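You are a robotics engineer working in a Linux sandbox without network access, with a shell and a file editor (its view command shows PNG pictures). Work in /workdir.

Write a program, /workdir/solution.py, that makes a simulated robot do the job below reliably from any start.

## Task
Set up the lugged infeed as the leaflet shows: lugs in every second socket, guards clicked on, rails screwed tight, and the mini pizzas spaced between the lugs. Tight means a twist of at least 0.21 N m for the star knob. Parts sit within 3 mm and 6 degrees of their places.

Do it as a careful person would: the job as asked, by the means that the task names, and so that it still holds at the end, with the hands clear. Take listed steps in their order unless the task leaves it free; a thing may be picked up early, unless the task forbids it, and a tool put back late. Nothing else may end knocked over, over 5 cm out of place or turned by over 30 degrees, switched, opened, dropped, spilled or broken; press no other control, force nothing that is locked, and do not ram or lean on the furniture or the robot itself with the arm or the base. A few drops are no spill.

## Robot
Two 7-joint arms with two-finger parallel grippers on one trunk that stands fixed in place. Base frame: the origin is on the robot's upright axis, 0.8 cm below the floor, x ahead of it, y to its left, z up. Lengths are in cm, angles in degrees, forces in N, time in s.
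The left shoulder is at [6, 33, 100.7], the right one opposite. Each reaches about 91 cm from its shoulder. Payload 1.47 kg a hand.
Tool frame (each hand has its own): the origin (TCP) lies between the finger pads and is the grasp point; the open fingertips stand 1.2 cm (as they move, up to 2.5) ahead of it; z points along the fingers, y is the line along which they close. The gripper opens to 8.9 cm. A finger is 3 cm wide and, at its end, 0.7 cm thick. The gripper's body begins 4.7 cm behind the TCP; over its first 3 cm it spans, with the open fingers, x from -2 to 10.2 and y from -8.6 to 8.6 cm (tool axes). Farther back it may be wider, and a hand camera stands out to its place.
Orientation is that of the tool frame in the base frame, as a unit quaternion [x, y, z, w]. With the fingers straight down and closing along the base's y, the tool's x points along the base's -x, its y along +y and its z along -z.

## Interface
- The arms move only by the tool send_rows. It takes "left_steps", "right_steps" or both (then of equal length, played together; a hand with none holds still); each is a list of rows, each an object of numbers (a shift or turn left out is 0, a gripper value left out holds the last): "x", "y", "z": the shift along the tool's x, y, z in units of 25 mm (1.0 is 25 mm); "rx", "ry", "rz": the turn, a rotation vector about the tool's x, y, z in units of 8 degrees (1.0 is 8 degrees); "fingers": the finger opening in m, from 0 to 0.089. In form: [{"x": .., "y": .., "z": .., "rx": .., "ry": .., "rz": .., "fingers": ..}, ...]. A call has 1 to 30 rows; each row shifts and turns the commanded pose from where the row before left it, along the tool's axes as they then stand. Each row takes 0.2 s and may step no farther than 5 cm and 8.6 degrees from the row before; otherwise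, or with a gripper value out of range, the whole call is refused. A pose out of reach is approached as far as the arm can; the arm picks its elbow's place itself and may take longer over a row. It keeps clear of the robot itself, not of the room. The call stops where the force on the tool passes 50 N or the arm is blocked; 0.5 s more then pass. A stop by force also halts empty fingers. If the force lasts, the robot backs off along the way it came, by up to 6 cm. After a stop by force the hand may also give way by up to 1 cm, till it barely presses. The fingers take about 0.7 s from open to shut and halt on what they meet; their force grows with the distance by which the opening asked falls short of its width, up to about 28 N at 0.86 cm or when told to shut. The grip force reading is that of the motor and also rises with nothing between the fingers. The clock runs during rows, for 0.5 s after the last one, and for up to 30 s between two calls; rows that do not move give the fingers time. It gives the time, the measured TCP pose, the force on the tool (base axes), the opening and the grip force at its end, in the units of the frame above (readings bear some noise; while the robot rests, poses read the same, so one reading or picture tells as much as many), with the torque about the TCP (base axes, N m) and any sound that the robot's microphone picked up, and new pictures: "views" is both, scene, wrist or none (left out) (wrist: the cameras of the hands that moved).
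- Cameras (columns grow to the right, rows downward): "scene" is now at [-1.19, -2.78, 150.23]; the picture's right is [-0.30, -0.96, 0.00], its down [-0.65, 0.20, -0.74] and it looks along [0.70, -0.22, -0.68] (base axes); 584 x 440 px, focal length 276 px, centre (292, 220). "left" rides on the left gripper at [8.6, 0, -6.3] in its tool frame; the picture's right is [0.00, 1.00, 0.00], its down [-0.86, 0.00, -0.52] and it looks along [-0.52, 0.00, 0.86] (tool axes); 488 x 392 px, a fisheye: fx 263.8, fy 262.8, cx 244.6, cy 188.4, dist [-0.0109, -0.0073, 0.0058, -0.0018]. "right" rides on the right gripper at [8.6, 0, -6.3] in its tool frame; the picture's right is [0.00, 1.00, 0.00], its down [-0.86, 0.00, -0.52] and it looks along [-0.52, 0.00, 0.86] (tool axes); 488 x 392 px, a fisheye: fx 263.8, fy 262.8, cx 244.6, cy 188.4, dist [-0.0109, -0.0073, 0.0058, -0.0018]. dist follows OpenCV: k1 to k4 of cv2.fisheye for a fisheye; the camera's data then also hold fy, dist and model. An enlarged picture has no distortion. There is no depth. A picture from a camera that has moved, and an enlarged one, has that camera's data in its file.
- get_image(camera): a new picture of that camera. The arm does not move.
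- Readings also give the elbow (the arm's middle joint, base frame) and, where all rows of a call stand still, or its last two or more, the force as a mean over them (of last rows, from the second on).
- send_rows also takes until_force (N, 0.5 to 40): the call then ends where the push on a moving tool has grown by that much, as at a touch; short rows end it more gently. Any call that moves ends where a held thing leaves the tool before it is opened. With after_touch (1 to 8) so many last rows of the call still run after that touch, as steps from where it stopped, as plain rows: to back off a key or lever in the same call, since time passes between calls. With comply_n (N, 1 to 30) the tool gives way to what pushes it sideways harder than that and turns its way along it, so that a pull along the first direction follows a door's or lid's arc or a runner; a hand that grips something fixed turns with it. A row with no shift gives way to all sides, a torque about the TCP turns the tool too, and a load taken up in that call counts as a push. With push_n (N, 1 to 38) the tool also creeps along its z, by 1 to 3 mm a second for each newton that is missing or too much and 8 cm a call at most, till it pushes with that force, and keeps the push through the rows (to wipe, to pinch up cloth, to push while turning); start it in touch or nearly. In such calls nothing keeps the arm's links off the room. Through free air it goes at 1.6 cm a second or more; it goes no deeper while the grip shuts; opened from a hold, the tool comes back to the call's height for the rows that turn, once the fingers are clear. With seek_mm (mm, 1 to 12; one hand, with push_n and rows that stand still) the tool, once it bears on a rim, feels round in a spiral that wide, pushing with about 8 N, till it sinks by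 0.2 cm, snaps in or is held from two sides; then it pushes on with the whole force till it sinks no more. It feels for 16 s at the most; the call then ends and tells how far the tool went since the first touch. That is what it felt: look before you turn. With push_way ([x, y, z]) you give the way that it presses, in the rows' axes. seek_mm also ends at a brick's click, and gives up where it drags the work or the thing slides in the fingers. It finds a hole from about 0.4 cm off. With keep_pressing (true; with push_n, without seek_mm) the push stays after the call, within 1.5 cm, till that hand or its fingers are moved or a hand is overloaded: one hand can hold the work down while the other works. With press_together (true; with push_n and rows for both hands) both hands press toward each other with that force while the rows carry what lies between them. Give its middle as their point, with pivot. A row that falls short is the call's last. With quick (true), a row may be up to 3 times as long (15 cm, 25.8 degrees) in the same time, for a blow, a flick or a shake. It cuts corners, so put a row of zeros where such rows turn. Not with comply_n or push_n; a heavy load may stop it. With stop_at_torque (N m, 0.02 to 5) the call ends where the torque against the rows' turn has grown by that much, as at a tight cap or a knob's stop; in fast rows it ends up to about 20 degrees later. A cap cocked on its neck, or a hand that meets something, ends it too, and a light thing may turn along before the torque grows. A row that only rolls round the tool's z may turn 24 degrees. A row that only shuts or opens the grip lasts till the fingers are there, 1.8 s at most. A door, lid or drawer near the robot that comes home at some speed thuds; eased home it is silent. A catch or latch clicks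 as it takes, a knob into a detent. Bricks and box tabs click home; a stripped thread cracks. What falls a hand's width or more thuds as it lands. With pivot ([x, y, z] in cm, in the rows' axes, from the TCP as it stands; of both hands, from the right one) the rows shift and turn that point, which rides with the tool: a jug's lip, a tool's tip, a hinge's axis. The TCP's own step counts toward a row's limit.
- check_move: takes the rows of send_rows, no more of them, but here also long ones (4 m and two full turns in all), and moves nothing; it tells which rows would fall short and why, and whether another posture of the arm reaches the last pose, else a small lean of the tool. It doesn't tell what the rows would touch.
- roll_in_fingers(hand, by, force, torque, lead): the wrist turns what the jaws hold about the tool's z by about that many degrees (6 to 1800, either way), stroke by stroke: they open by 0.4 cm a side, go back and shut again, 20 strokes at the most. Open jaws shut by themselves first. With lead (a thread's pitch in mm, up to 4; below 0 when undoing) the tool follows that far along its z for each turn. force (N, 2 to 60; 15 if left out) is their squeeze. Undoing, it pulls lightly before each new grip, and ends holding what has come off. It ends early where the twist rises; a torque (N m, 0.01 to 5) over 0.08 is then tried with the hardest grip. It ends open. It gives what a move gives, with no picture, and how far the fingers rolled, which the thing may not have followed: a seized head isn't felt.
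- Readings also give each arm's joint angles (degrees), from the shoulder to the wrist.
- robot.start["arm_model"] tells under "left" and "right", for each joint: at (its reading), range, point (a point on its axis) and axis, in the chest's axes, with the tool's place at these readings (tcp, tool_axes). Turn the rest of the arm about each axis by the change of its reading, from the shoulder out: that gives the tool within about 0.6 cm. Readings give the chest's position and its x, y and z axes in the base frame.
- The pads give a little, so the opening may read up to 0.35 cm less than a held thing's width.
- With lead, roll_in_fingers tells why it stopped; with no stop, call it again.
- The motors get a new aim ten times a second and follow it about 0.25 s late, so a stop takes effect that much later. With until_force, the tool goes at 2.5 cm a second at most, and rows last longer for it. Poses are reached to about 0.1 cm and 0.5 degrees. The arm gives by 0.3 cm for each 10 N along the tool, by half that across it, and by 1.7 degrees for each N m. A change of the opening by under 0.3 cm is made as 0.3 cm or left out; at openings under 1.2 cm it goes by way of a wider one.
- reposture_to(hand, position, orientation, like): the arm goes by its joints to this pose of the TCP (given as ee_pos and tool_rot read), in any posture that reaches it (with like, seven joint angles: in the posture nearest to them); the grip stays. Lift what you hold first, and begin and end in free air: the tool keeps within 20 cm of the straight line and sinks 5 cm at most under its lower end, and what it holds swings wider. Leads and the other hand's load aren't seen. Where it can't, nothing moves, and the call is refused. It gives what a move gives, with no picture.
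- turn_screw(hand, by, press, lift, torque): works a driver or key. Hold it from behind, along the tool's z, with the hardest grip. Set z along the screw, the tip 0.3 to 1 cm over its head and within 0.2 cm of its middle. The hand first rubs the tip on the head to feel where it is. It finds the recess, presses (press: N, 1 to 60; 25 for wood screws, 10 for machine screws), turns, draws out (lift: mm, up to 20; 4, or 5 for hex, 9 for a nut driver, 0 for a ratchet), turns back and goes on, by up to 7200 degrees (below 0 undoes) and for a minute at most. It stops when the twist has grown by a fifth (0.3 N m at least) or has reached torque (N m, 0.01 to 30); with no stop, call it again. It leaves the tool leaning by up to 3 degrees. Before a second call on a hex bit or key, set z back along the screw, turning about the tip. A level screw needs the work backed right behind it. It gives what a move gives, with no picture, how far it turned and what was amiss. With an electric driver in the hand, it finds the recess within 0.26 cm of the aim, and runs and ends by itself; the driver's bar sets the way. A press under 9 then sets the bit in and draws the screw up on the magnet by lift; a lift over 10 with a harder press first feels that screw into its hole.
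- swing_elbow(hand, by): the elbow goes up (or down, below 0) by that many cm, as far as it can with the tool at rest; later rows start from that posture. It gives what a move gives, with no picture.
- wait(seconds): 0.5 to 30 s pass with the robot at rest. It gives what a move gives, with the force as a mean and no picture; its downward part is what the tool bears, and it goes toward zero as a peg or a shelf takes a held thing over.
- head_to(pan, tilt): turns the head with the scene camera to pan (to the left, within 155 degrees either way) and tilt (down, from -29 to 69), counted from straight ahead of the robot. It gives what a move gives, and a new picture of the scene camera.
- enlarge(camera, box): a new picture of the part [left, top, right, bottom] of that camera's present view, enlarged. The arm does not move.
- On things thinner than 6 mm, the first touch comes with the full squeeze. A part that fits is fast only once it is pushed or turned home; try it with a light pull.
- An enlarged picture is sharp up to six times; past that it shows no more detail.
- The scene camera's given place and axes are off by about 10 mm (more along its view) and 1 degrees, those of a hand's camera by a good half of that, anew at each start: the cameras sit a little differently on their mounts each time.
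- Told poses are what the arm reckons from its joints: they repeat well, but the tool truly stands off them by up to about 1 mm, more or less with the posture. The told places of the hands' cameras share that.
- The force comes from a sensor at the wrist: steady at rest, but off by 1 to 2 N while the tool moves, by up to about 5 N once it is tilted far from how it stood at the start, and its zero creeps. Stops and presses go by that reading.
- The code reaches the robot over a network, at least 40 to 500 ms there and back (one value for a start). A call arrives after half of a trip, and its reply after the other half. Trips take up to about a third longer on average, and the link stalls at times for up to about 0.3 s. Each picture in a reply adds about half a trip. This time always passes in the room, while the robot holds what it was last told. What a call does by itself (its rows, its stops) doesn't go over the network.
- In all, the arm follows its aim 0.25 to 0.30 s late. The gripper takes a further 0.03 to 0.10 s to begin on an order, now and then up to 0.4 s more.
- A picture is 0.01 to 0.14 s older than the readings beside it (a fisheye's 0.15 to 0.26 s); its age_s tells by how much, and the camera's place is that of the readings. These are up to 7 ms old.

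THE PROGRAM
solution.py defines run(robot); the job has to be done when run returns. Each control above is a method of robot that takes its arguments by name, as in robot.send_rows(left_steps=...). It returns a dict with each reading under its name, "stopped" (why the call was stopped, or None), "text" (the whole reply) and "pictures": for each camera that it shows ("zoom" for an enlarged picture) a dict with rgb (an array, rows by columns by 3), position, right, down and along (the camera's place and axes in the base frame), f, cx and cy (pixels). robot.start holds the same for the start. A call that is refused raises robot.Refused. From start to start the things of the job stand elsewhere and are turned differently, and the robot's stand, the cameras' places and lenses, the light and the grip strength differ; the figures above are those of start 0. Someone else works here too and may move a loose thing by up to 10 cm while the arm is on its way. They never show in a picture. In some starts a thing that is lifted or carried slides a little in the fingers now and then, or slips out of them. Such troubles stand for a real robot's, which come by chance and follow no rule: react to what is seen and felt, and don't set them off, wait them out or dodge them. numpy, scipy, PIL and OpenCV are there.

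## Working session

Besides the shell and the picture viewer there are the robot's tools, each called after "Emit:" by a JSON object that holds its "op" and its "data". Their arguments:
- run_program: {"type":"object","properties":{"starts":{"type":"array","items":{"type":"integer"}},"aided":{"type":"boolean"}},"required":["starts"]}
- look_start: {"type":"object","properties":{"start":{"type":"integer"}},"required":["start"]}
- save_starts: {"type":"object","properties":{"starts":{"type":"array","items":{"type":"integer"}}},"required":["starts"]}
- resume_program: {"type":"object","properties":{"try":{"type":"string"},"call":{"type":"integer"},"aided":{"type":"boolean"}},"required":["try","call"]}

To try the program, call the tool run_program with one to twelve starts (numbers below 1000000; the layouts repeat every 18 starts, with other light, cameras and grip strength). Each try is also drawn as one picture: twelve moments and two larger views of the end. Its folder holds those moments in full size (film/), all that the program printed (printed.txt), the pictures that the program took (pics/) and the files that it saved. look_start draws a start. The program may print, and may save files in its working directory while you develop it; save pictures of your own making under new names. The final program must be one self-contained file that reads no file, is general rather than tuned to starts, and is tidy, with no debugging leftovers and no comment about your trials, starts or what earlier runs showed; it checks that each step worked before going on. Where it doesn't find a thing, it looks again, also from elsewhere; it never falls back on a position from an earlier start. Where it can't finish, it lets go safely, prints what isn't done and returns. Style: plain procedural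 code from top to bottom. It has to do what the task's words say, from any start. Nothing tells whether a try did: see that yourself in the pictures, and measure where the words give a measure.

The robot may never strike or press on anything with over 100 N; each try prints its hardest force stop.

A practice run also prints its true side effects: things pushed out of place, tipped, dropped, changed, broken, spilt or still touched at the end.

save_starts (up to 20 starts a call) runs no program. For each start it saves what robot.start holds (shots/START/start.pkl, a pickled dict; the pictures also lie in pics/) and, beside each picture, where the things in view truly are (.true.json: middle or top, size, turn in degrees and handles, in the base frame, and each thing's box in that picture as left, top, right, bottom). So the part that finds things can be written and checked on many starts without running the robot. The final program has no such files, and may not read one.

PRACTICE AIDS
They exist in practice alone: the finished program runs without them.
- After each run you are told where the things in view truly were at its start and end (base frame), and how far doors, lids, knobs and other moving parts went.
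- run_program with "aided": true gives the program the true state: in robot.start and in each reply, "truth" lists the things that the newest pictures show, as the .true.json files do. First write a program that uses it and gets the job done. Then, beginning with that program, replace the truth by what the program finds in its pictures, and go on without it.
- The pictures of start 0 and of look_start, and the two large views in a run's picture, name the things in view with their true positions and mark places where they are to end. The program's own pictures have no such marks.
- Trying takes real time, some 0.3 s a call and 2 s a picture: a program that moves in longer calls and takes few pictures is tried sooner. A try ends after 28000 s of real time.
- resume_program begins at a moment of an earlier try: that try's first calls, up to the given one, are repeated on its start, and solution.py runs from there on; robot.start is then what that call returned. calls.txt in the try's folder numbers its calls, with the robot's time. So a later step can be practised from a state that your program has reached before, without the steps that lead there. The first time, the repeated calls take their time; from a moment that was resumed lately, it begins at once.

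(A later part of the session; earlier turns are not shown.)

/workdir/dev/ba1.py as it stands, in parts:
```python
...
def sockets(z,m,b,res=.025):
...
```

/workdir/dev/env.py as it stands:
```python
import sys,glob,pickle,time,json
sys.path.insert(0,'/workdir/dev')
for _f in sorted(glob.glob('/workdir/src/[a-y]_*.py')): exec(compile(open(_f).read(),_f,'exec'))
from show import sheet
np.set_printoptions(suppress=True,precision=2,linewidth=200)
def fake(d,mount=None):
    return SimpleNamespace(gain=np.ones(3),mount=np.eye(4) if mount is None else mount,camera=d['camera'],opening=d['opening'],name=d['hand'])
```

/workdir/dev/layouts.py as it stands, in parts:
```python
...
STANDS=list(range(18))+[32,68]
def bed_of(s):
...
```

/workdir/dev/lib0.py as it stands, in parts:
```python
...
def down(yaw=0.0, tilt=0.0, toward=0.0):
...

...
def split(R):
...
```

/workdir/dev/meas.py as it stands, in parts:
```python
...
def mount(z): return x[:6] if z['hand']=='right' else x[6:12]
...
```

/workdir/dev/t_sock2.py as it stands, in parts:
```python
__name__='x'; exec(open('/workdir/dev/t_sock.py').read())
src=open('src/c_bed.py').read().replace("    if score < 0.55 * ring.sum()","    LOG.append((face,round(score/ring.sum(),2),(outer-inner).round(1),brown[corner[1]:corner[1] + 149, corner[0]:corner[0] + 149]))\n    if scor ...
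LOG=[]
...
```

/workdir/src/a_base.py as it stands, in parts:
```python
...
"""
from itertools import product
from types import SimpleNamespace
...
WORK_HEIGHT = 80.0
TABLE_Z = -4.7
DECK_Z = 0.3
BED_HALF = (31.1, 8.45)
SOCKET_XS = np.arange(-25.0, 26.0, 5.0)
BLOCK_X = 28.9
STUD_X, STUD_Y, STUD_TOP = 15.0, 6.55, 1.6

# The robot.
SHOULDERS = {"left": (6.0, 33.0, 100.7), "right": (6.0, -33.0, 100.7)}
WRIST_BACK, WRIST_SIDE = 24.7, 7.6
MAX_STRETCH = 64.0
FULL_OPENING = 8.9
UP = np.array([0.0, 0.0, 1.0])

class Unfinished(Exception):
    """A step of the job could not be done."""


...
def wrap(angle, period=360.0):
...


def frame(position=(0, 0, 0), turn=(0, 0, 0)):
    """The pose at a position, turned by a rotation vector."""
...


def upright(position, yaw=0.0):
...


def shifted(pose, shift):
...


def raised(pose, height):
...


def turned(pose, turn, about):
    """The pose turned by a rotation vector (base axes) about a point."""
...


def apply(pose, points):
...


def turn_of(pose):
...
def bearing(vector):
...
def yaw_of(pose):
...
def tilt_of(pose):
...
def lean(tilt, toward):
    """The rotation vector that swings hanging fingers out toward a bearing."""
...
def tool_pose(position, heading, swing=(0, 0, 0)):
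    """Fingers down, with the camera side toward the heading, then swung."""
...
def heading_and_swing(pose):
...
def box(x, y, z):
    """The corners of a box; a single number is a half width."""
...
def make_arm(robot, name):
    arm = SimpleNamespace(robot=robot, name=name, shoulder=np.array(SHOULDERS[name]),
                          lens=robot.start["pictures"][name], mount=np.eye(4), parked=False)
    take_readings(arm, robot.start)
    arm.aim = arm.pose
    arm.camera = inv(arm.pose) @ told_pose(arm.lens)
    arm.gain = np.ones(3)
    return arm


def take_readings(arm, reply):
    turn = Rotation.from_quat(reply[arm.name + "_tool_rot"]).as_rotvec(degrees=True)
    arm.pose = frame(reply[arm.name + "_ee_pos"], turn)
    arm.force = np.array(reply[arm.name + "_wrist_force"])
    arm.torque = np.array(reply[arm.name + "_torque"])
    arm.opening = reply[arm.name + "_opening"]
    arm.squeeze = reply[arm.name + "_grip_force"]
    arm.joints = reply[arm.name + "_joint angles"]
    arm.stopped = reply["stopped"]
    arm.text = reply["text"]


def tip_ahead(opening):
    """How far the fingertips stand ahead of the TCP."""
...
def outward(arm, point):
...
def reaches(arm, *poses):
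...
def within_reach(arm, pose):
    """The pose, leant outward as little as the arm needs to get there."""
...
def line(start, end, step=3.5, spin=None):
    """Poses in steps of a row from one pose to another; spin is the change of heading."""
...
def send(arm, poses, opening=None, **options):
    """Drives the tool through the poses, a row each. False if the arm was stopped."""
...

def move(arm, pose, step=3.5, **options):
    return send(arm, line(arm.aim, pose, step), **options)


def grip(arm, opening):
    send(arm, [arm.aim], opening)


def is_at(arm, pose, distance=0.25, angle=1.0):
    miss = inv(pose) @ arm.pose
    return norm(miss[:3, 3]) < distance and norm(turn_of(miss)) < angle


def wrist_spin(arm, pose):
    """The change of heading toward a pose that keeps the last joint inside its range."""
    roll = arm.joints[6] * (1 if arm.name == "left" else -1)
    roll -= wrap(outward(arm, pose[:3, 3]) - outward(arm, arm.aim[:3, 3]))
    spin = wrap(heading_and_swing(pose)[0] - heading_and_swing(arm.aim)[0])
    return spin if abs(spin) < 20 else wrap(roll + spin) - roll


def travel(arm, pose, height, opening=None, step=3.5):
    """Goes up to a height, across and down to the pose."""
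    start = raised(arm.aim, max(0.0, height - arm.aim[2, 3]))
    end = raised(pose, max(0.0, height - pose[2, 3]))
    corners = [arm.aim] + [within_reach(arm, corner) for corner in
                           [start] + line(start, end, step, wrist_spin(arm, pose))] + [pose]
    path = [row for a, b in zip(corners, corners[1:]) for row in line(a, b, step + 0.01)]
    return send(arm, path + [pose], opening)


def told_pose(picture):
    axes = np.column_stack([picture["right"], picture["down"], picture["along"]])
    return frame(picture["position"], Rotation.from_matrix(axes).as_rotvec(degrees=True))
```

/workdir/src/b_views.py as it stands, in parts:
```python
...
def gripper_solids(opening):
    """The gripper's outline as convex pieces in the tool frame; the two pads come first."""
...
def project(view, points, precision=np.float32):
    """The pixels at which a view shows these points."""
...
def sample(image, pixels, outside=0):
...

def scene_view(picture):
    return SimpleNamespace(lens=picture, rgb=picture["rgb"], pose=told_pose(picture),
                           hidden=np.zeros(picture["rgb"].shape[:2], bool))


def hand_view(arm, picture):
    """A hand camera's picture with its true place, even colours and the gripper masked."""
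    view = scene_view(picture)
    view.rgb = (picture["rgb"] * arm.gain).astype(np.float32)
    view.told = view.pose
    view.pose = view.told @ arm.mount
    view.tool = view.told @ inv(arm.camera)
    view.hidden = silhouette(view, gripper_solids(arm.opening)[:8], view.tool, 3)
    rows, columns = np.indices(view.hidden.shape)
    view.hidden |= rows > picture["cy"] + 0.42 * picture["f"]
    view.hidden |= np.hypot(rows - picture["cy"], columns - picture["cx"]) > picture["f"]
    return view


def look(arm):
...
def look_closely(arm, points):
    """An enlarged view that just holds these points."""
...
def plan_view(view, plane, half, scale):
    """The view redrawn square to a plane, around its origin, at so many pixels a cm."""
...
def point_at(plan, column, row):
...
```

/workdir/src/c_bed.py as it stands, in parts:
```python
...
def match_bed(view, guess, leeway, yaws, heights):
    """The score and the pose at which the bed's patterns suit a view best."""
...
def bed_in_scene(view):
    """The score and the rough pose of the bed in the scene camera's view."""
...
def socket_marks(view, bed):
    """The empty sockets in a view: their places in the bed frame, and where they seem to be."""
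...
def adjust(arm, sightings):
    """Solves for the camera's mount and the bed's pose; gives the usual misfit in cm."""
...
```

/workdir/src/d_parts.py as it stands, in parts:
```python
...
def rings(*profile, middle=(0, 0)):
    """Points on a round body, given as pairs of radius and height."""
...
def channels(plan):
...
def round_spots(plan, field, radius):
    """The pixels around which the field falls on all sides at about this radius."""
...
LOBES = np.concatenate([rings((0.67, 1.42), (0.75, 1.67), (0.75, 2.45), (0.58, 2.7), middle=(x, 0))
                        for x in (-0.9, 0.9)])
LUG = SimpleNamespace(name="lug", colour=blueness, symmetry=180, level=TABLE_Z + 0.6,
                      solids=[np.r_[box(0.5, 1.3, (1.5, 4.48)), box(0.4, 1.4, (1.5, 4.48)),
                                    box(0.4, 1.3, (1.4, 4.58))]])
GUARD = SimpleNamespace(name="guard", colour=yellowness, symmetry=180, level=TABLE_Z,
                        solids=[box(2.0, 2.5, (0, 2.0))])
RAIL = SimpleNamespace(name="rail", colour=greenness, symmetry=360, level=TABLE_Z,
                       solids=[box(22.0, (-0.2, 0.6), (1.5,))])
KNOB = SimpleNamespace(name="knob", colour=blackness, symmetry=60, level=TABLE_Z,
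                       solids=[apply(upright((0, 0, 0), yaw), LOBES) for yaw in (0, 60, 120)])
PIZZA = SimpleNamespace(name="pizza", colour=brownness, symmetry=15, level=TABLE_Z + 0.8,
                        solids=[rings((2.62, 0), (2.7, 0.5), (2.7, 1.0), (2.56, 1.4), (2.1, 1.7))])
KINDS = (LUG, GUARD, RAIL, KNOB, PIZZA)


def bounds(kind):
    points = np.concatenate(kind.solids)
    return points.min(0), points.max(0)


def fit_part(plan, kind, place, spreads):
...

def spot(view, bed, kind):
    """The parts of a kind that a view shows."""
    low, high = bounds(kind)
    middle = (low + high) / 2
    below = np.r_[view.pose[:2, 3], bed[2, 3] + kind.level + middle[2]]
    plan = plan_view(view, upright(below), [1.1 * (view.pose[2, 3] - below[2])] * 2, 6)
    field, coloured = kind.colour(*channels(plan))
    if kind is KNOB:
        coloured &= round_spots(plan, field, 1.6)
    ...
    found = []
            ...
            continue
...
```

View /tmp/m.png

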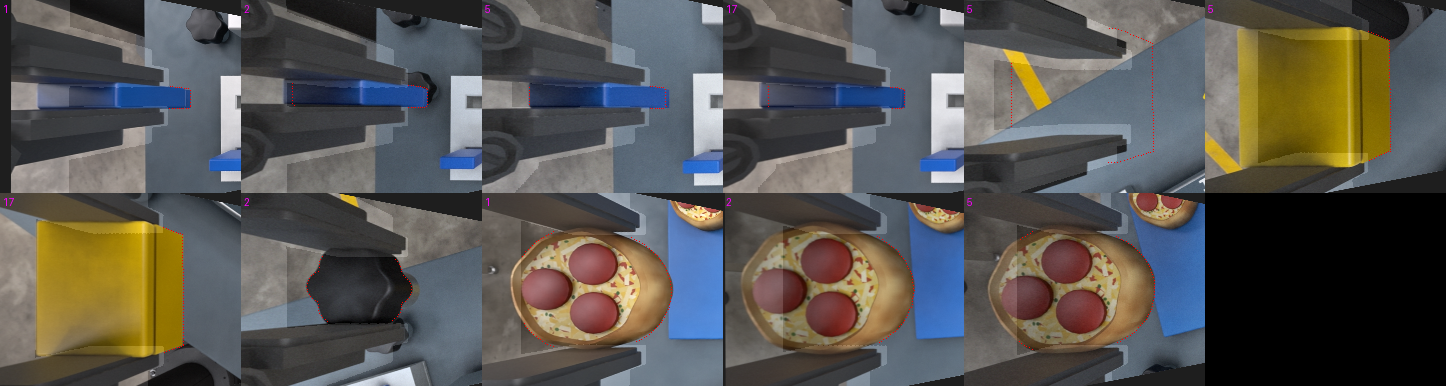

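```bash
cd /workdir && python3 - <<'E'
s=open('src/a_base.py').read()
s=s.replace('''class Unfinished(Exception):
    """A step of the job could not be done."""
''','''class Mishap(Exception):
    """One attempt went wrong; another may work."""


class Unfinished(Exception):
    """A step of the job could not be done."""
''')
i=s.index('def move(arm')
s=s[:i]+'''def move(arm, pose, step=3.5, **options):
    return send(arm, line(arm.aim, pose, step), **options)


def grip(arm, opening):
    send(arm, [arm.aim], opening)


def is_at(arm, pose, distance=0.14, angle=0.7):
    miss = inv(pose) @ arm.pose
    return norm(miss[:3, 3]) < distance and norm(turn_of(miss)) < angle


def settle(arm, pose):
    """Moves to a pose in free air, and makes up for what the arm stays off it."""
    for _ in range(3):
        if not move(arm, pose):
            raise Mishap(arm.stopped)
        if is_at(arm, pose):
            return
        arm.aim = arm.pose
    if not is_at(arm, pose, 0.4, 1.5):
        raise Mishap("the arm did not get there")


def posture(arm, pose):
    """Rough joint angles for a pose, with the elbow straight above the line to the wrist."""
    wrist = apply(pose, (0, 0, -WRIST_BACK)) - arm.shoulder
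    fingers = pose[:3, 2] @ upright((0, 0, 0), bearing(wrist))[:3, :3]
    tilt = np.arctan2(fingers[0], -fingers[2])
    up, out = wrist[2] - WRIST_SIDE * np.sin(tilt), norm(wrist[:2]) - WRIST_SIDE * np.cos(tilt)
    span = np.clip(np.hypot(up, out), 10, MAX_STRETCH)
    upper, fore = (np.degrees(np.arccos((a ** 2 + span ** 2 - b ** 2) / (2 * a * span)))
                   for a, b in ((UPPER_ARM, FOREARM), (FOREARM, UPPER_ARM)))
    shoulder, elbow = bearing((up, out)) - upper - 10.2, upper + fore + 23.0
    roll = np.clip(wrap(bearing(wrist) - heading_and_swing(pose)[0]), -170, 170)
    return np.array([arm.side * bearing(wrist), shoulder, 0, elbow, 0,
                     180 - np.degrees(tilt) - shoulder - elbow, arm.side * roll])


def swing_to(arm, pose):
    """Goes to a pose by the joints, which also brings the elbow back up."""
    take_readings(arm, arm.robot.reposture_to(
        hand=arm.name, position=pose[:3, 3].tolist(), like=posture(arm, pose).tolist(),
        orientation=Rotation.from_matrix(pose[:3, :3]).as_quat().tolist()))
    arm.parked = False
    arm.aim = pose if is_at(arm, pose) else arm.pose
    if arm.stopped:
        raise Mishap(arm.stopped)


def wrist_spin(arm, pose):
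    """The change of heading toward a pose that keeps the last joint inside its range."""
    ways = [outward(arm, end[:3, 3]) for end in (arm.aim, pose)]
    rolls = [wrap(heading_and_swing(end)[0] - way) for end, way in zip((arm.aim, pose), ways)]
    spin = rolls[1] - rolls[0] + wrap(ways[1] - ways[0])
    return wrap(spin) if abs(wrap(spin)) < 20 else spin


def lifted(arm, pose, height):
    """The pose raised until all of the gripper is this high over the sockets."""
    lowest = apply(pose, np.concatenate(gripper_solids(3.0)))[:, 2].min()
    return raised(pose, max(0.0, arm.bed[2, 3] + height - lowest))


def travel(arm, pose, height, step=3.0):
    """Goes straight up, across at a height and down to the pose."""
    start, end = lifted(arm, arm.aim, height), lifted(arm, pose, height)
    corners = line(arm.aim, start, step) + line(start, end, step, wrist_spin(arm, pose))
    corners = [arm.aim] + [within_reach(arm, corner) for corner in corners]
    if not send(arm, [row for a, b in zip(corners, corners[1:]) for row in line(a, b, step + 0.01)]):
        raise Mishap(arm.stopped)
    if abs(arm.joints[2]) > 50 or not is_at(arm, arm.aim, 1, 3):
        swing_to(arm, corners[-1])
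    settle(arm, pose)


def park(arm):
    """Puts an empty hand out of the way, beside the robot."""
    if not arm.parked:
        heading = outward(arm, arm.bed[:3, 3]) - 80 * arm.side
        move(arm, within_reach(arm, lifted(arm, arm.aim, SWING_HEIGHT)))
        swing_to(arm, tool_pose(apply(upright(arm.shoulder, heading), (48, 0, 0)), heading))
        arm.parked = True


def go(arm, pose, opening):
    """Brings an empty hand to a pose above the work."""
    park(arm.other)
    if is_at(arm, pose, 15, 30):
        travel(arm, lifted(arm, pose, 0), CARRY_HEIGHT)
    else:
        move(arm, within_reach(arm, lifted(arm, arm.aim, SWING_HEIGHT)))
        swing_to(arm, within_reach(arm, lifted(arm, pose, SWING_HEIGHT)))
    if abs(arm.opening - opening) > 0.2:
        grip(arm, opening)
    if not is_at(arm, pose):
        settle(arm, pose)
'''
s=s.replace("travel(arm, lifted(arm, pose, 0), CARRY_HEIGHT)","travel(arm, within_reach(arm, lifted(arm, pose, CARRY_HEIGHT)), CARRY_HEIGHT)")
s=s.replace("WRIST_BACK, WRIST_SIDE = 24.7, 7.6","UPPER_ARM, FOREARM, WRIST_BACK, WRIST_SIDE = 29.77, 35.12, 24.7, 7.6")
s=s.replace("STUD_X, STUD_Y, STUD_TOP = 15.0, 6.55, 1.6","STUD_X, STUD_Y, STUD_TOP = 15.0, 6.55, 1.6\nRAIL_Y = 3.8\nCARRY_HEIGHT, SWING_HEIGHT = 4.8, 9.5")
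s=s.replace("    arm.gain = np.ones(3)\n","    arm.gain = np.ones(3)\n    arm.side = 1 if name == \"right\" else -1\n    arm.sounds = \"\"\n")
s=s.replace("    take_readings(arm, robot.start)\n    arm.aim = arm.pose\n    arm.camera = inv(arm.pose) @ told_pose(arm.lens)\n    arm.gain = np.ones(3)\n    arm.side = 1 if name == \"right\" else -1\n    arm.sounds = \"\"\n","    arm.gain = np.ones(3)\n    arm.side = 1 if name == \"right\" else -1\n    arm.sounds = \"\"\n    take_readings(arm, robot.start)\n    arm.aim = arm.pose\n    arm.camera = inv(arm.pose) @ told_pose(arm.lens)\n")
s=s.replace('''    arm.text = reply["text"]''','''    arm.sounds += "".join(row for row in reply["text"].splitlines() if row.startswith("heard"))''')
open('src/a_base.py','w').write(s)

s=open('src/b_views.py').read()
s=s.replace('''def scene_view(''','''def told_pose(picture):
    axes = np.column_stack([picture["right"], picture["down"], picture["along"]])
    return frame(picture["position"], Rotation.from_matrix(axes).as_rotvec(degrees=True))


def scene_view(''').replace('0.42 * picture["f"]','0.6 * picture["f"]')
open('src/b_views.py','w').write(s)

s=open('src/c_bed.py').read()
s+='''

def viewpoint(arm, place, height, turn=0, tilt=20, back=0):
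    """A tool pose with the camera this high over a place in the bed frame, looking back at it."""
    point = apply(arm.bed, place)
    heading = yaw_of(arm.bed) + 90 + turn
    tilt = np.clip(norm((point - arm.shoulder)[:2]) - 30, 0, tilt)
    pose = tool_pose((0, 0, 0), heading, lean(tilt, heading))
    eye = apply(upright(point, heading), (back, 0, height))
    return within_reach(arm, shifted(pose, eye - (pose @ arm.camera)[:3, 3]))


def find_bed(robot, arms):
    """The bed's rough pose, from the scene camera once the arms are out of its way."""
    pan, tilt = robot.start["head pan, tilt"]
    for arm in arms:
        arm.bed = upright((0, 0, WORK_HEIGHT), pan) @ upright((65, 0, 0), -90)
        park(arm)
    for turn in (0, -30, 30, -60, 60):
        reply = robot.head_to(pan=pan + turn, tilt=48 if turn else tilt)
        score, bed = bed_in_scene(scene_view(reply["pictures"]["scene"]))
        if score > 0.48:
            return bed
    raise Unfinished("the infeed was not found")


def calibrate(arm):
    """Measures the bed with this arm's camera, and with it how that camera sits on the hand."""
    near = [x for x in SOCKET_XS[1:-1] if norm((apply(arm.bed, (x, 0, 0)) - arm.shoulder)[:2]) < 80]
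    first, middle, last = near[0], np.mean(near), near[-1]
    for x, height in ((middle, 33), (first, 28), (last, 28)):
        go(arm, viewpoint(arm, (x, 0, 0), height, tilt=28), FULL_OPENING)
        view = look(arm)
        score, bed = match_bed(view, arm.bed, 14, np.arange(-5, 5.1), np.arange(-6, 6.1, 0.5))
        if score > 0.45:
            break
    else:
        raise Unfinished("the infeed was not found from above")
    table = plan_view(view, bed @ frame((x, 14, TABLE_Z)), (15, 3), 2)
    arm.bed, arm.gain = bed, TABLE_COLOUR / np.median(table.rgb[~table.hidden], axis=0)
    view = hand_view(arm, view.lens)
    sightings = [(view, *socket_marks(view, arm.bed))]
    for x, turn, tilt, back in ((middle, 0, 35, -3), (first, 0, 0, 7), (last, 0, 0, 7),
                                (last, 90, 0, 7), (first, 90, 0, 7),
                                (first, -90, 0, 7), (last, -90, 0, 7)):
        adjust(arm, sightings)
        go(arm, viewpoint(arm, (x, 0, 0), 16, turn, tilt, back), FULL_OPENING)
        view = look_closely(arm, apply(arm.bed, box((x - 7.5, x + 7.5), 2.5, (0,))))
        sightings.append((view, *socket_marks(view, arm.bed)))
    if sum(len(marks) > 1 for _, _, marks in sightings) < 5 or adjust(arm, sightings) > 0.06:
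        raise Unfinished("the infeed could not be measured")
'''
open('src/c_bed.py','w').write(s)
s=open('src/a_base.py').read()
s=s.replace("TABLE_Z = -4.7","TABLE_COLOUR = np.array([92.0, 101.0, 110.0])\nTABLE_Z = -4.7")
open('src/a_base.py','w').write(s)

s=open('src/d_parts.py').read()
i=s.index('LUG = '); j=s.index('def bounds')
s=s[:i]+'''LUG = SimpleNamespace(
    name="lug", colour=blueness, least_quality=0.25, symmetry=180, level=TABLE_Z + 0.6, round=False,
    solids=[np.r_[box(0.5, 1.3, (1.5, 4.48)), box(0.4, 1.4, (1.5, 4.48)), box(0.4, 1.3, (1.4, 4.58))]])
GUARD = SimpleNamespace(
    name="guard", colour=yellowness, least_quality=0.45, symmetry=180, level=TABLE_Z, round=False,
    solids=[box(2.0, 2.5, (0, 2.0))])
RAIL = SimpleNamespace(
    name="rail", colour=greenness, least_quality=0.4, symmetry=360, level=TABLE_Z, round=False,
    solids=[box(22.0, (-0.2, 0.6), (1.5,))])
KNOB = SimpleNamespace(
    name="knob", colour=blackness, least_quality=0.6, symmetry=60, level=TABLE_Z, round=True,
    solids=[apply(upright((0, 0, 0), yaw), LOBES) for yaw in (0, 60, 120)])
PIZZA = SimpleNamespace(
    name="pizza", colour=brownness, least_quality=0.55, symmetry=15, level=TABLE_Z + 0.8, round=True,
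    solids=[rings((2.55, 0), (2.7, 0.5), (2.7, 1.0), (2.56, 1.4), (2.1, 1.7))])
KINDS = (LUG, GUARD, RAIL, KNOB, PIZZA)


'''+s[j:]
i=s.index('def spot(')
s=s[:i]+'''def blobs(view, kind, height):
    """Rough poses, at the height of their middles, of what looks like parts of a kind."""
    low, high = bounds(kind)
    plan = plan_view(view, upright((*view.pose[:2, 3], height)), [1.2 * (view.pose[2, 3] - height)] * 2, 6)
    field, coloured = kind.colour(*channels(plan))
    if kind is KNOB:
        coloured &= round_spots(plan, field, 1.6)
    labels, count = ndimage.label(coloured & ~plan.hidden)
    for label in range(1, count + 1):
        pixels = np.argwhere(labels == label)[:, ::-1]
        centre, (width, depth), angle = cv2.minAreaRect(np.float32(pixels))
        size = len(pixels) / plan.scale ** 2 / np.prod((high - low)[:2])
        whole = kind is not RAIL or abs(max(width, depth) / plan.scale - 44) < 1.5
        if kind is KNOB or (0.5 < size < 5 and whole):
            yield upright(point_at(plan, *centre), angle + 90 * ((width > depth) != (kind is RAIL)))


def colours_at(view, pose, points):
    return sample(view.rgb, project(view, apply(pose, points))[None])[0]


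def with_tabs_right(view, rail):
    """The rail's pose, turned round if its steel tabs are on the other side of the green strip."""
    tabs = box((-16, -14, 14, 16), (-3.6, -2.8, -2.0), (0.4,))
    return max((rail, rail @ upright((0, 0.4, 0), 180)), key=lambda pose: np.abs(
        colours_at(view, pose, tabs) - colours_at(view, pose, tabs * (0.75, 1, 1))).sum())


def topping_of(view, pizza):
    red, green, _ = colours_at(view, pizza, rings((0.6, 1.7), (1.1, 1.7), (1.6, 1.7))).T
    return "spinach" if np.sum(green > 1.1 * red) > np.sum(red > 1.4 * green) else "pepperoni"


def parts_in(view, bed):
    """The parts that a view from above shows, with their poses in the bed frame."""
    for kind in KINDS:
        middle = np.mean(bounds(kind), axis=0)
        for blob in blobs(view, kind, bed[2, 3] + kind.level + middle[2]):
            turns = {"lug": (0, yaw_of(bed) - yaw_of(blob)), "guard": (0, 90), "knob": (0, 20, 40)}
            quality, pose = max((measure(view, kind, blob @ upright(-middle, turn))
                                 for turn in turns.get(kind.name, (0,))), key=lambda fit: fit[0])
            if quality >= kind.least_quality:
                pose = with_tabs_right(view, pose) if kind is RAIL else pose
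                yield SimpleNamespace(kind=kind, pose=inv(bed) @ pose, fitted=False,
                                      topping=topping_of(view, pose) if kind is PIZZA else None)


def distance(pose, other):
    return norm(pose[:2, 3] - other[:2, 3])


def nearest_arm(job, place):
    return min(job.arms, key=lambda arm: norm(apply(arm.bed, place) - arm.shoulder))


def look_over(job, x, y):
    """Looks down on a place of the table and brings the list of parts up to date."""
    arm = nearest_arm(job, (x, y, 0))
    go(arm, viewpoint(arm, (x, y, TABLE_Z), 27, tilt=25), FULL_OPENING)
    view = look(arm)
    below = inv(arm.bed) @ view.pose
    job.parts = [part for part in job.parts if on_bed(part.pose) or distance(part.pose, below) > 8]
    for seen in parts_in(view, arm.bed):
        if not on_bed(seen.pose):
            job.parts = [seen] + [part for part in job.parts if on_bed(part.pose)
                                  or part.kind is not seen.kind or distance(part.pose, seen.pose) > 2.2]


def on_bed(pose):
    return bool(np.all(np.abs(pose[:2, 3]) < BED_HALF))


def find(job, kind, goal, topping=None):
    """The loose part of a kind that lies nearest to a goal; searches the table if none is known."""
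    usual = {"lug": (-39, -4), "rail": (0, 30), "pizza": (42, -1)}.get(kind.name, (goal[0, 3], -99))
    spots = sorted(LOOKOUTS, key=lambda spot: norm(np.subtract(spot, usual)))
    while True:
        loose = [part for part in job.parts
                 if part.kind is kind and part.topping == topping and not part.fitted]
        if loose:
            return min(loose, key=lambda part: distance(part.pose, goal))
        if not spots:
            raise Unfinished(f"no loose {kind.name} was found")
        look_over(job, *spots.pop(0))
'''
s=s.replace("KINDS = (LUG, GUARD, RAIL, KNOB, PIZZA)\n","KINDS = (LUG, GUARD, RAIL, KNOB, PIZZA)\nLOOKOUTS = [(-39, -4), (-36, -14), (-18, -14), (0, -14), (18, -14), (36, -14), (42, -1),\n            (-24, 17), (24, 17), (-34, 19), (34, 19), (-52, -6), (54, -6), (-15, 0), (15, 0)]\n")
open('src/d_parts.py','w').write(s)
E
cat > src/e_plan.py <<'E'


# ---------------------------------------------------------------- choosing grasps

HEADINGS = np.arange(0, 360, 15)
PITCHES = (0, 4, -4, 8, -8, 12, -12, 16, -16, 22, -22, 30, -30, 38, -38)


def grasp_of(kind, heading, pitch):
    """How the tool holds a part from a heading in the part's frame, or None if it can't."""
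    if kind is LUG and heading % 180 == 90:
        width, room, tips, cost = 1.0, 1.4, 2.1, 0
    elif kind is GUARD and heading % 90 == 0:
        width, room, tips, cost = 4.0 if heading % 180 else 5.0, 1.2, 0.5, 0
    elif kind is KNOB:
        width, room, tips, cost = 3.08, 1.3, 1.35, abs(wrap(heading, 60))
    elif kind is PIZZA and abs(pitch) < 20:
        width, room, tips, cost = 5.4, 0.5, 0.3, abs(pitch)
    else:
        return None
    slant = 1.5 * np.sin(np.radians(pitch))
    pose = tool_pose((slant, 0, tips + abs(slant)), 0, lean(pitch, 0)) @ frame((0, 0, -tip_ahead(width)))
    return SimpleNamespace(pose=upright((0, 0, 0), heading) @ pose, width=width, opening=width + room,
                           cost=cost + abs(pitch))


@cache
def gripper_points(opening):
    """Points all over the lower faces of the gripper."""
    steps = [np.linspace(0, 1, count)[:, None] for count in (5, 9)]
    points = []
    for solid in gripper_solids(opening):
        corners = solid[np.lexsort(solid.T)]
        a, b, c, _ = corners[-4:]
        share = steps[int(norm(b - a) > 5)]
        points += [a + share * (b - a) + across * (c - a) for across in share]
        points += [low + share * (high - low) for low, high in zip(corners[-4:], corners[:4])]
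    return np.concatenate(points)


def obstacles(job, but=None):
    """All that stands on the table, as columns: pose, half size, corner radius, top."""
    columns = [(np.eye(4), BED_HALF, 0, DECK_Z)] + job.fixtures
    for x, y in product((-1, 1), repeat=2):
        columns += [(upright((x * STUD_X, y * STUD_Y, 0)), (0, 0), 0.4, STUD_TOP),
                    (upright((x * 26, y * 9, 0)), (2, 1.3), 0, TABLE_Z + 0.8),
                    (upright((x * BLOCK_X, y, 0)), (1.65, 1.15), 0, 1.5)]
    for part in job.parts:
        if part is not but:
            points = apply(part.pose, np.concatenate(part.kind.solids))
            centre, size, yaw = cv2.minAreaRect(np.float32(points[:, :2]))
            radius = min(size) / 2 * part.kind.round
            half = np.maximum(np.array(size) / 2, part.kind is RAIL) - radius
            columns.append((upright((*centre, 0), yaw), half, radius, points[:, 2].max()))
    return columns


def clearance(columns, points):
    """How far sideways the points (bed frame) stay from all columns that are as high as they."""
    least = 5.0 if points[:, 2].min() > TABLE_Z else -1.0
    for pose, half, radius, top in columns:
        low = points[points[:, 2] < top + 0.2, :2]
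        if len(low):
            gaps = np.abs((low - pose[:2, 3]) @ pose[:2, :2]) - half
            least = min(least, norm(np.maximum(gaps, 0), axis=1).min() - radius)
    return least


def effort(arm, tool):
    """How awkward it is for an arm to work with the tool at a pose in the bed frame."""
    pose = arm.bed @ tool
    if not reaches(arm, pose, raised(pose, HOVER)):
        return np.inf
    roll = abs(wrap(heading_and_swing(pose)[0] - outward(arm, pose[:3, 3])))
    cramped = norm((apply(pose, (0, 0, -WRIST_BACK)) - arm.shoulder)[:2]) < 17
    return np.inf if roll > 165 or cramped else roll / 30


def grasp_costs(job, part, pose):
    """The cost of holding the part at a pose, by arm, heading and pitch."""
    columns = [column for column in obstacles(job, part)
               if distance(column[0], pose) < 14 + max(column[1])]
    costs = np.full((len(job.arms), len(HEADINGS), len(PITCHES)), np.inf)
    for (h, heading), (p, pitch) in product(enumerate(HEADINGS), enumerate(PITCHES)):
        grasp = grasp_of(part.kind, heading, pitch)
        efforts = np.array([effort(arm, pose @ grasp.pose) if grasp else np.inf for arm in job.arms])
        if efforts.min() < np.inf:
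            room = clearance(columns, apply(pose @ grasp.pose, gripper_points(grasp.opening)))
            if room > 0.15:
                costs[:, h, p] = efforts + 40 * max(0, 0.8 - room)
    return costs


def strokes_of(costs):
    """How far a knob can be turned clockwise from each grasp, in whole lobes."""
    free = np.cumprod([np.roll(np.isfinite(costs), k, axis=1) for k in range(1, 21)], axis=0)
    return free.sum(0) // 4 * 60


def best_leg(job, kind, start_costs, end, end_costs):
    """The cheapest way for one hand to take a part and set it down at the end pose."""
    own = [[getattr(grasp_of(kind, heading, pitch), "cost", 0) for pitch in PITCHES] for heading in HEADINGS]
    shifts = range(0, len(HEADINGS), 1 if kind.round else kind.symmetry // 15)
    totals = np.array([start_costs + own + np.roll(end_costs, -k, axis=1) for k in shifts])
    s, a, h, p = np.unravel_index(totals.argmin(), totals.shape)
    return SimpleNamespace(cost=totals.min(), arm=job.arms[a], grasp=grasp_of(kind, HEADINGS[h], PITCHES[p]),
                           end=end @ upright((0, 0, 0), 15 * shifts[s]), final=False,
                           index=(a, (h + shifts[s]) % len(HEADINGS), p))


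def stopovers(job, part):
    """Free places on the bed where a part can wait for the other hand or for another grasp."""
    places = {"lug": [upright((x, 0, -1.4)) for x in (0, -10, 10)],
              "guard": [upright((x, -5.3, DECK_Z), 90) for x in (-8, 0, 8)],
              "knob": [upright((x, -STUD_Y, DECK_Z)) for x in (-8, 0, 8)],
              "pizza": [upright((x, 0, DECK_Z)) for x in (0, -10, 10)]}[part.kind.name]
    return [place for place in places
            if all(distance(place, other.pose) > 2.5 for other in job.parts)]


def route(job, part, goal):
    """The next leg of a part's way: straight to the goal, or to a stopover."""
    start, end = grasp_costs(job, part, part.pose), grasp_costs(job, part, goal)
    strokes = strokes_of(end)
    if part.kind is KNOB:
        end = np.where(strokes > 0, end + 2000 / np.maximum(strokes, 1), np.inf)
    best = best_leg(job, part.kind, start, goal, end)
    best.final, best.stroke = True, strokes[best.index]
    for place in stopovers(job, part) if best.cost > end.min() + 35 else ():
        middle = grasp_costs(job, part, place)
        leg = best_leg(job, part.kind, start, place, middle)
        leg.cost += 25 + best_leg(job, part.kind, middle, goal, end).cost - 2 * min(middle.min(), 30)
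        if leg.cost < best.cost - 100 * on_bed(part.pose):
            best = leg
    return best
E
cat > src/f_handle.py <<'E'


# ---------------------------------------------------------------- handling the small parts

def inspect(arm, part):
    """Measures a part again from close by. False if it is not where it was thought to be."""
    low, high = bounds(part.kind)
    pose = arm.bed @ part.pose
    view = look_closely(arm, apply(pose, box(*zip(low - 1, high + 1))))
    quality, pose = measure(view, part.kind, pose)
    if quality > 0.6:
        part.pose = inv(arm.bed) @ pose
    return quality > 0.6


def check_hold(arm, width):
    if abs(arm.opening - width) > 0.85 or arm.squeeze < 0.8:
        raise Mishap("the part is not in the fingers")


def squared(held, kind):
    """A part's pose in the tool frame once the jaws have centred it and turned it square."""
    turn = 0 if kind is PIZZA else wrap(bearing(held[1, :3]) - 90, 60 if kind is KNOB else 90)
    return shifted(held @ upright((0, 0, 0), turn), (0, -held[1, 3], 0))


def pick(arm, part, grasp):
    """Takes a part up; gives its pose in the tool frame."""
    hover = grasp.pose @ frame((0, 0, -HOVER))
    go(arm, within_reach(arm, arm.bed @ part.pose @ hover), grasp.opening + 0.6 * (part.kind is PIZZA))
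    if not inspect(arm, part):
        raise Mishap(f"the {part.kind.name} is not where it was")
    pose = arm.bed @ part.pose
    settle(arm, pose @ hover)
    if not move(arm, pose @ grasp.pose, 0.4, until_force=6):
        raise Mishap("the fingers met something")
    grip(arm, PIZZA_GRIP if part.kind is PIZZA else 0)
    check_hold(arm, grasp.width)
    held = squared(inv(arm.pose) @ pose, part.kind)
    if not move(arm, raised(arm.aim, 2.5), 0.5, until_force=15):
        raise Mishap(arm.stopped)
    return held


def around(step, rings_out):
    """Shifts on a honeycomb around a point, the nearest first."""
    span = range(-rings_out, rings_out + 1)
    return sorted((step * np.array([a + b / 2, 0.866 * b, 0]) for a, b in product(span, span)
                   if abs(a + b) <= rings_out), key=lambda shift: round(norm(shift), 2))


def lower(arm, tool, force=4):
    """Lowers the tool until what it holds bears on something; gives its height over the pose."""
    move(arm, raised(tool, -0.25), 0.15, until_force=force)
    return arm.pose[2, 3] - tool[2, 3]


def feel_in(arm, tool, rim, slack, width):
    """Taps around a pose until the held part sinks past a rim this high above it."""
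    for shift in around(0.16, 2):
        place = shifted(tool, arm.bed[:3, :3] @ shift)
        settle(arm, raised(place, rim + 0.4))
        height = lower(arm, place)
        check_hold(arm, width)
        if height < slack:
            return
        move(arm, raised(place, rim + 0.4))
    raise Mishap("the part did not go in")


def let_go(arm, opening):
    grip(arm, opening)
    move(arm, arm.aim @ frame((0, 0, -HOVER)), 1.5)


def press_guard(arm, guard):
    """Presses a guard down with the shut fingertips until it clicks."""
    heading, swing = heading_and_swing(arm.aim)
    top = apply(arm.bed @ guard, (0, 0, 2 + 1.5 * np.sin(np.radians(norm(swing)))))
    tool = tool_pose(top, heading, swing) @ frame((0, 0, -tip_ahead(2)))
    for force in (30, 38, 38):
        if "snap" in arm.sounds or "click" in arm.sounds:
            break
        grip(arm, 2)
        settle(arm, raised(tool, 1.4))
        lower(arm, tool)
        send(arm, [arm.aim] * 12, push_n=force, push_way=(-tool[2, :3]).tolist())
        move(arm, raised(arm.aim, HOVER), 1)
    if "snap" not in arm.sounds and "click" not in arm.sounds:
        raise Mishap("the guard did not click")
    grip(arm, 6.2)


def twist(arm, axis, angle, step=23.9, **options):
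    """Turns the tool about an upright axis; an upright tool turns about its own."""
    leaning = norm(heading_and_swing(arm.aim)[1]) > 1.5
    count = int(np.ceil(abs(angle) / (min(step, 8.4) if leaning else step)))
    return send(arm, [turned(arm.aim, a * UP, axis) if leaning else arm.aim @ upright((0, 0, 0), -a)
                      for a in np.linspace(0, angle, count + 1)[1:]], **options)


def screw_knob(arm, leg):
    """Starts the held knob on its stud and screws it down, stroke by stroke, until it is tight."""
    tool, axis = arm.bed @ leg.end @ leg.grasp.pose, (arm.bed @ leg.end)[:3, 3]
    settle(arm, raised(tool, KNOB_TRAVEL + 0.5))
    height, angle, caught = lower(arm, raised(tool, KNOB_TRAVEL - 0.2)) + KNOB_TRAVEL - 0.2, 0, False
    while angle < 9 * 360:
        check_hold(arm, leg.grasp.width)
        move(arm, raised(arm.aim, -0.15))
        last = angle + leg.stroke > 5 * 360
        if not twist(arm, axis, -leg.stroke, 8 if last else 23.9, stop_at_torque=0.12):
            break
        angle += leg.stroke
        if angle >= 480 and not caught:
            caught = not move(arm, raised(arm.aim, 0.9), 0.15, until_force=7)
            if not caught:
                raise Mishap("the knob did not catch the thread")
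        grip(arm, leg.grasp.opening)
        twist(arm, axis, leg.stroke)
        settle(arm, raised(tool, max(0, height - THREAD_PITCH * angle / 360)))
        grip(arm, 0)
    twist(arm, axis, -40, 2, stop_at_torque=0.2)
    send(arm, [arm.aim] * 3)


def put(arm, part, held, leg):
    """Carries the held part to the leg's end, and fits it there or sets it down."""
    kind, tool = part.kind, arm.bed @ leg.end @ inv(held)
    if kind.round:
        tool = arm.bed @ leg.end @ leg.grasp.pose
        tool = shifted(tool, (arm.bed @ leg.end - tool @ held)[:3, 3])
    travel(arm, raised(tool, HOVER), CARRY_HEIGHT + bounds(kind)[0][2] + 0.5)
    check_hold(arm, leg.grasp.width)
    arm.sounds = ""
    part.pose = leg.end
    if kind is LUG:
        feel_in(arm, tool, 1.4, 0.4, leg.grasp.width)
    elif kind is GUARD and leg.final:
        feel_in(arm, tool, 1.1, 0.5, leg.grasp.width)
    elif kind is KNOB and leg.final:
        screw_knob(arm, leg)
    else:
        move(arm, raised(tool, 0.6), 0.4, until_force=5)
        lower(arm, raised(tool, 0.15), 3)
    part.pose = upright(leg.end[:3, 3], yaw_of(inv(arm.bed) @ arm.pose @ held))
    let_go(arm, leg.grasp.opening)
    if kind is GUARD and leg.final:
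        press_guard(arm, leg.end)


def fit(job, kind, goal, topping=None):
    """Brings a part of a kind to its goal and checks that it sits there."""
    for _ in range(8):
        part = find(job, kind, goal, topping)
        leg = route(job, part, goal)
        try:
            if leg.cost == np.inf:
                raise Mishap(f"no hand can get at the {kind.name}")
            put(leg.arm, part, pick(leg.arm, part, leg.grasp), leg)
            if not inspect(leg.arm, part):
                raise Mishap(f"the {kind.name} is not where it was put")
            if leg.final and distance(part.pose, goal) < (0.2 if kind is PIZZA else 0.4):
                part.pose, part.fitted = goal, True
                return
        except (Mishap, job.robot.Refused) as trouble:
            print(f"Trying again: {trouble}.")
            let_go(leg.arm, min(leg.arm.opening + 1.2, FULL_OPENING))
            job.parts = [other for other in job.parts if other is not part]
            look_over(job, *part.pose[:2, 3])
    raise Unfinished(f"a {kind.name} could not be fitted")
E
cat > src/x_run.py <<'E'


# ---------------------------------------------------------------- the job

def get_ready(robot):
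    """Finds and measures the infeed, and surveys the parts around it."""
    left, right = arms = [make_arm(robot, name) for name in SHOULDERS]
    left.other, right.other = right, left
    left.bed = right.bed = find_bed(robot, arms)
    job = SimpleNamespace(robot=robot, parts=[], fixtures=[], arms=[])
    for arm in (right, left):
        if norm((apply(arm.bed, (10 * arm.side, 0, 0)) - arm.shoulder)[:2]) < 80:
            calibrate(arm)
            job.arms.append(arm)
    return job


def fit_lugs(job):
    find(job, LUG, np.eye(4))
    lugs = np.array([part.pose[:3, 3] for part in job.parts if part.kind is LUG])
    middle, half = (lugs.max(0) + lugs.min(0)) / 2, np.ptp(lugs, axis=0)[:2] / 2 + 2.6
    job.fixtures.append((upright(middle), half, 0, TABLE_Z + 2))
    for x in SOCKET_XS[::-2]:
        fit(job, LUG, upright((x, 0, -1.4)))


def fit_guards(job):
    for x, y in LOOKOUTS[1:6]:
        look_over(job, x, y)
    for x in (BLOCK_X, -BLOCK_X):
        fit(job, GUARD, upright((x, 0, DECK_Z)))


def place_pizzas(job):
    for x in SOCKET_XS[1::2]:
        fit(job, PIZZA, upright((x, 0, DECK_Z)), "spinach" if x % 20 else "pepperoni")
E
python3 - <<'E'
s=open('/workdir/src/a_base.py').read()
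s=s.replace("from itertools import product","from functools import cache\nfrom itertools import product")
s=s.replace("CARRY_HEIGHT, SWING_HEIGHT = 4.8, 9.5","HOVER, CARRY_HEIGHT, SWING_HEIGHT = 4.0, 4.8, 9.5\nKNOB_SEAT, KNOB_TRAVEL, THREAD_PITCH = 0.72, 0.75, 0.125\nPIZZA_GRIP = 4.75")
open('/workdir/src/a_base.py','w').write(s)
E
cat > dev/hooks.py <<'E'


# ==== DEV HOOKS
import pickle as _pk, time as _tm, traceback as _tb, builtins as _bi
np.set_printoptions(suppress=True,precision=2,linewidth=220)
class _S: t=0; n=0; depth=0; truth=None; f=None; job=None; views=0
def note(*a):
    if _S.f is None: _S.f=open('log.txt','w')
    _bi.print(f'{_S.n:4d} {_S.t:6.0f} '+' '*_S.depth,*a,file=_S.f,flush=True)
def print(*a): note('PRINT',*a); _bi.print(_S.n,*a)
def _p(P): return f'({P[0,3]:.2f},{P[1,3]:.2f},{P[2,3]:.2f} y{yaw_of(P):.1f} t{tilt_of(P):.1f})'
def _f(x):
    if isinstance(x,np.ndarray): return _p(x) if x.shape==(4,4) else (str(x) if x.size<8 else 'arr')
    if isinstance(x,SimpleNamespace):
        if hasattr(x,'name'): return x.name
        if hasattr(x,'kind'): return x.kind.name+_p(x.pose)
        if hasattr(x,'grasp'): return f'leg[{x.arm.name} c{x.cost:.0f} {_f(x.grasp)} end{_p(x.end)} {x.final} {getattr(x,"stroke","")}]'
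        if hasattr(x,'width'): return f'grasp{_p(x.pose)}'
        return '.'
    if isinstance(x,(float,np.floating)): return f'{x:.2f}'
    if isinstance(x,tuple): return '('+','.join(map(_f,x))+')'
    if isinstance(x,list): return f'list{len(x)}'
    return str(x)[:40]
def _state(a): return f'at{_p(inv(a.bed)@a.pose)} F{a.force@a.bed[:3,:3]} T{a.torque@a.bed[:3,:3]} w{a.opening} g{a.squeeze} J{np.round(a.joints).astype(int)}'
def _wrap(name,state=False,pre=False,post=None):
    g=globals()
    if name not in g: return
    fn=g[name]
    def w(*a,**k):
        args=' '.join(map(_f,a))+' '+' '.join(f'{q}={_f(v)}' for q,v in k.items())
        if pre: note('>',name,args)
        _S.depth+=1
        try: r=fn(*a,**k)
        finally: _S.depth-=1
        if not pre or r is not None: note(name,'' if pre else args,'->',_f(r),_state(a[0]) if state else '')
        if post: post(r,*a)
        return r
    g[name]=w
class _R:
    def __init__(s,r): s.r=r; s.start=r.start; s.Refused=r.Refused
    def __getattr__(s,n):
        def call(**k):
            _S.n+=1
            try: r=getattr(s.r,n)(**k)
            except s.r.Refused as e: note('REFUSED',n,e); raise
            _S.t=r.get('time',_S.t); _S.truth=r.get('truth',_S.truth)
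            h=[l for l in r['text'].splitlines() if l.startswith('heard')]
            if h: note('HEARD',h)
            if r['stopped'] and 'as much as was asked' not in r['stopped']: note('STOP',r['stopped'][:150])
            return r
        return call
def _save(job,name):
    arms=[{k:v for k,v in vars(a).items() if k not in('robot','other')} for a in (job.arms[0],job.arms[0].other)]
    _pk.dump(dict(arms=arms,n=len(job.arms),fixtures=job.fixtures,parts=[dict(vars(p),kind=p.kind.name) for p in job.parts]),open(name,'wb'))
def _view(v,arm,pic):
    _pk.dump(dict(n=_S.n,hand=arm.name,mount=arm.mount,gain=arm.gain,bed=arm.bed,camera=arm.camera,opening=arm.opening,truth=_S.truth,pic=dict(pic,rgb=cv2.imencode('.png',pic['rgb'])[1])),open('views.pkl','ab'))
def _truth(r,arm,part,*a):
    note('    now',_f(part))
    T=[t for t in _S.truth or [] if part.kind.name in t['name']]
    if T:
        t=min(T,key=lambda t:norm(t['centre']-(arm.bed@part.pose)[:3,3])); note('    true',apply(inv(arm.bed),t['centre']),round(t['yaw']-yaw_of(arm.bed),1),t['tilt'])
_hv=hand_view
def hand_view(arm,pic):
    v=_hv(arm,pic); _view(v,arm,pic); return v
_ms=measure
def measure(*a,**k):
    r=_ms(*a,**k); _S.q=r[0]; return r
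for _n in ('fit','pick','put','press_guard','screw_knob','fit_rail','draw_rail','lay_rail'): _wrap(_n,pre=True)
for _n in ('lower','twist','check_hold','travel','go','let_go'): _wrap(_n,state=True)
for _n in ('route','find_bed','bed_in_scene','rail_grasp','held_pose'): _wrap(_n)
_wrap('inspect',post=lambda r,*a:(note('    q',round(_S.q,2)),_truth(r,*a)))
_wrap('adjust',post=lambda r,a,S:note('    ',[len(s[1]) for s in S],a.mount[:3,3],turn_of(a.mount),_p(a.bed),round(yaw_of(a.bed),2)))
_wrap('look_over',post=lambda r,job,*a:note('    parts',*[_f(p) for p in job.parts if not p.fitted]))
_run=run
def run(robot):
    try: _run(_R(robot))
    except Exception: note(_tb.format_exc()); raise
    note('END cpu',round(_tm.process_time()))
E
cat > dev/e8.py <<'E'
def run(robot):
    job=get_ready(robot); fit_lugs(job); fit_guards(job); 
    for a in job.arms: park(a)
    _save(job,'job.pkl'); note('SAVED')
    place_pizzas(job)
E
cat > dev/build.sh <<'E'
#!/bin/bash
cd /workdir; cat src/[a-y]_*.py "$@" dev/hooks.py > solution.py; python3 -c "import ast;ast.parse(open('solution.py').read())"; python3 -m pyflakes solution.py 2>/dev/null | head; wc -l solution.py
E
chmod +x dev/build.sh; dev/build.sh dev/e8.py
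cat > dev/t_plan.py <<'E'
exec(open('/workdir/dev/env.py').read())
from layouts import bed_of,STANDS
def world(s):
    b,T=bed_of(s); bed=upright(b[:3],b[3])
    arms=[SimpleNamespace(name=n,shoulder=np.array(SHOULDERS[n]),bed=bed,side=1 if n=='right' else -1) for n in ('right','left')]
    job=SimpleNamespace(parts=[],fixtures=[(upright((-39.4,-4.05,0)),(5.1,7.1),0,TABLE_Z+2)],arms=[a for a in arms if norm((apply(bed,(10*a.side,0,0))-a.shoulder)[:2])<80])
    for t in T:
        for k in KINDS:
            if k.name in t['name']:
                P=inv(bed)@upright(t['centre'],t['yaw']+30*(k is KNOB))@frame((0,1.95*(k is RAIL),0)); P[2,3]=k.level
                job.parts.append(SimpleNamespace(kind=k,pose=P,fitted=False,topping=t['name'].split()[0] if k is PIZZA else None))
    return job
def sim(job,kind,goal,top=None):
    out=''
    for _ in range(3):
        loose=[p for p in job.parts if p.kind is kind and p.topping==top and not p.fitted]
        if not loose: loose=[SimpleNamespace(kind=kind,pose=upright((40,-1,kind.level) if kind is PIZZA else (goal[0,3]*.3,-11,TABLE_Z),20),fitted=False,topping=top)]; job.parts+=loose
        part=min(loose,key=lambda p:distance(p.pose,goal)); leg=route(job,part,goal)
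        if leg.cost==np.inf: out+='FAIL'; break
        out+=f'{leg.arm.name[0]}{180-tilt_of(leg.grasp.pose):.0f}'; part.pose=leg.end
        if leg.final: out+=f'/{leg.stroke}'*(kind is KNOB); break
    part.pose,part.fitted=goal,True; return out
if __name__=='__main__':
  for s in map(int,sys.argv[1:]):
    job=world(s); t=time.time(); o=[sim(job,LUG,upright((x,0,-1.4))) for x in SOCKET_XS[::-2]]+['|']+[sim(job,GUARD,upright((x,0,.3))) for x in(28.9,-28.9)]+['|']
    for p,g in zip([p for p in job.parts if p.kind is RAIL],(upright((0,-3.8,.3)),upright((0,3.8,.3),180))): p.pose,p.fitted=g,True
    o+=[sim(job,KNOB,upright((x,y,KNOB_SEAT))) for y in(6.55,-6.55) for x in(-15,15)]+['|']+[sim(job,PIZZA,upright((x,0,.3)),"spinach" if x%20 else "pepperoni") for x in SOCKET_XS[1::2]]
    print(s,*o,round(time.time()-t),flush=True)
E
(python3 dev/t_plan.py 0 1 2 3 4 5 6 7 8 9 > /tmp/a.txt & python3 dev/t_plan.py 10 11 12 13 14 15 16 17 32 68 > /tmp/b.txt; wait; cat /tmp/a.txt /tmp/b.txt)
```

```text
1191 solution.py
0 FAIL l8r0 r22 l16 l4 FAIL | r0 l0 | r22/120 r0/240 l0/240 r0/240 | r4 r0 r0 r0 r0 2
1 FAIL l4r0 l12 l0 l0 FAIL | r0 l0l0 | l8/120 r0/240 l0/240 r0/240 | r0l4 r4 r0 r0 r0 3
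2 FAIL l30 l8 l0 l0 FAIL | l0r0 r0l0 | l0/240 r8/120 l0/240 r0/240 | r0l0 r12 r4 r8 r0 3
3 FAIL l4r0 l22 l8 l0 FAIL | r0 l0 | l30/120 r0/240 l0/240 r0/240 | r16 r0 r0 r0 r0 2
4 FAIL l4r0 l12 l0 l0 FAIL | r0 r0l0 | l8/120 r0/240 l0/240 r0/240 | r0l4 r8 r0 r0 r0 3
5 FAIL l12 l0 l0 l0 FAIL | r0 l0 | l0/240 r8/120 l0/240 l0/240 | r4l0 r4l0 r4 r0 r0 3
6 FAIL l0r4 l22 l4 l0 FAIL | r4 l0l0 | l12/120 r4/120 l0/240 r0/240 | r16 r4 r0 r8 r0 2
7 FAIL l0r0 l22 l4 l0 FAIL | r0r0 l0 | l16/120 r0/240 l0/240 r0/240 | r12 r0 r0 r0 r0 2
8 FAIL l30 l8 l0 l0 FAIL | r0 l0l0 | l4/120 r0/240 l0/240 r0/240 | r0l0 r8 r0 r0 r0 3
9 FAIL l0r8 l16 l4 l0 FAIL | r0 l0 | l22/120 r0/240 l0/240 r0/240 | r8l0 r8 r0 r0 r0 2
10 FAIL l22 l4 l0 l0 FAIL | r0 l0 | l4/120 r4/120 l0/240 r0/240 | r4l0 r4l0 r4 r0 r0 3
11 FAIL l4r0 l30 l12 l0 FAIL | r4r0 l0 | r30/120 r0/240 l0/240 r0/240 | r8 r0 r0 r0 r0 2
12 FAIL l0r0 l22 l4 l0 FAIL | r4r0 r4l0 | l12/120 r0/240 l0/240 r0/240 | r8 r0 r0 r0 r0 2
13 FAIL l16r0 l22 l8 l0 FAIL | r0 l4l0 | l22/60 r8/120 l0/240 r0/240 | r0l16 r16 r0 r0 r0 3
14 FAIL l22r12 l38 l16 l4 FAIL | FAIL l0 | r8l22/60 r30/60 l0/240 r0/240 | FAIL FAIL r12 r8 r4 2
15 FAIL l0r0 l22 l8 l0 FAIL | r0 l0 | l22/120 r0/240 l0/240 r0/240 | r4 r0 r0 r0 r0 2
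16 FAIL l22 l4 l0 l0 FAIL | r0 l12l0 | l0/240 r4/120 l0/240 r0/240 | r0l0 r12 r0 r0 r0 3
17 FAIL r0 r0 r30 r22 FAIL | r0 r0 | r0/240 r0/240 r0/240 r0/240 | r0 r0 r0 r0 r0 2
32 FAIL r22 r12 l8 l0 FAIL | r0 l0 | l16/120 r0/240 r0/240 r0/240 | r0 r0 r0 r8 r0 2
68 FAIL r0 r0 r12 r4 FAIL | r0 r0 | r0/240 r0/240 r0/240 r0/240 | r0 r0 r0 r0 r0 2
```

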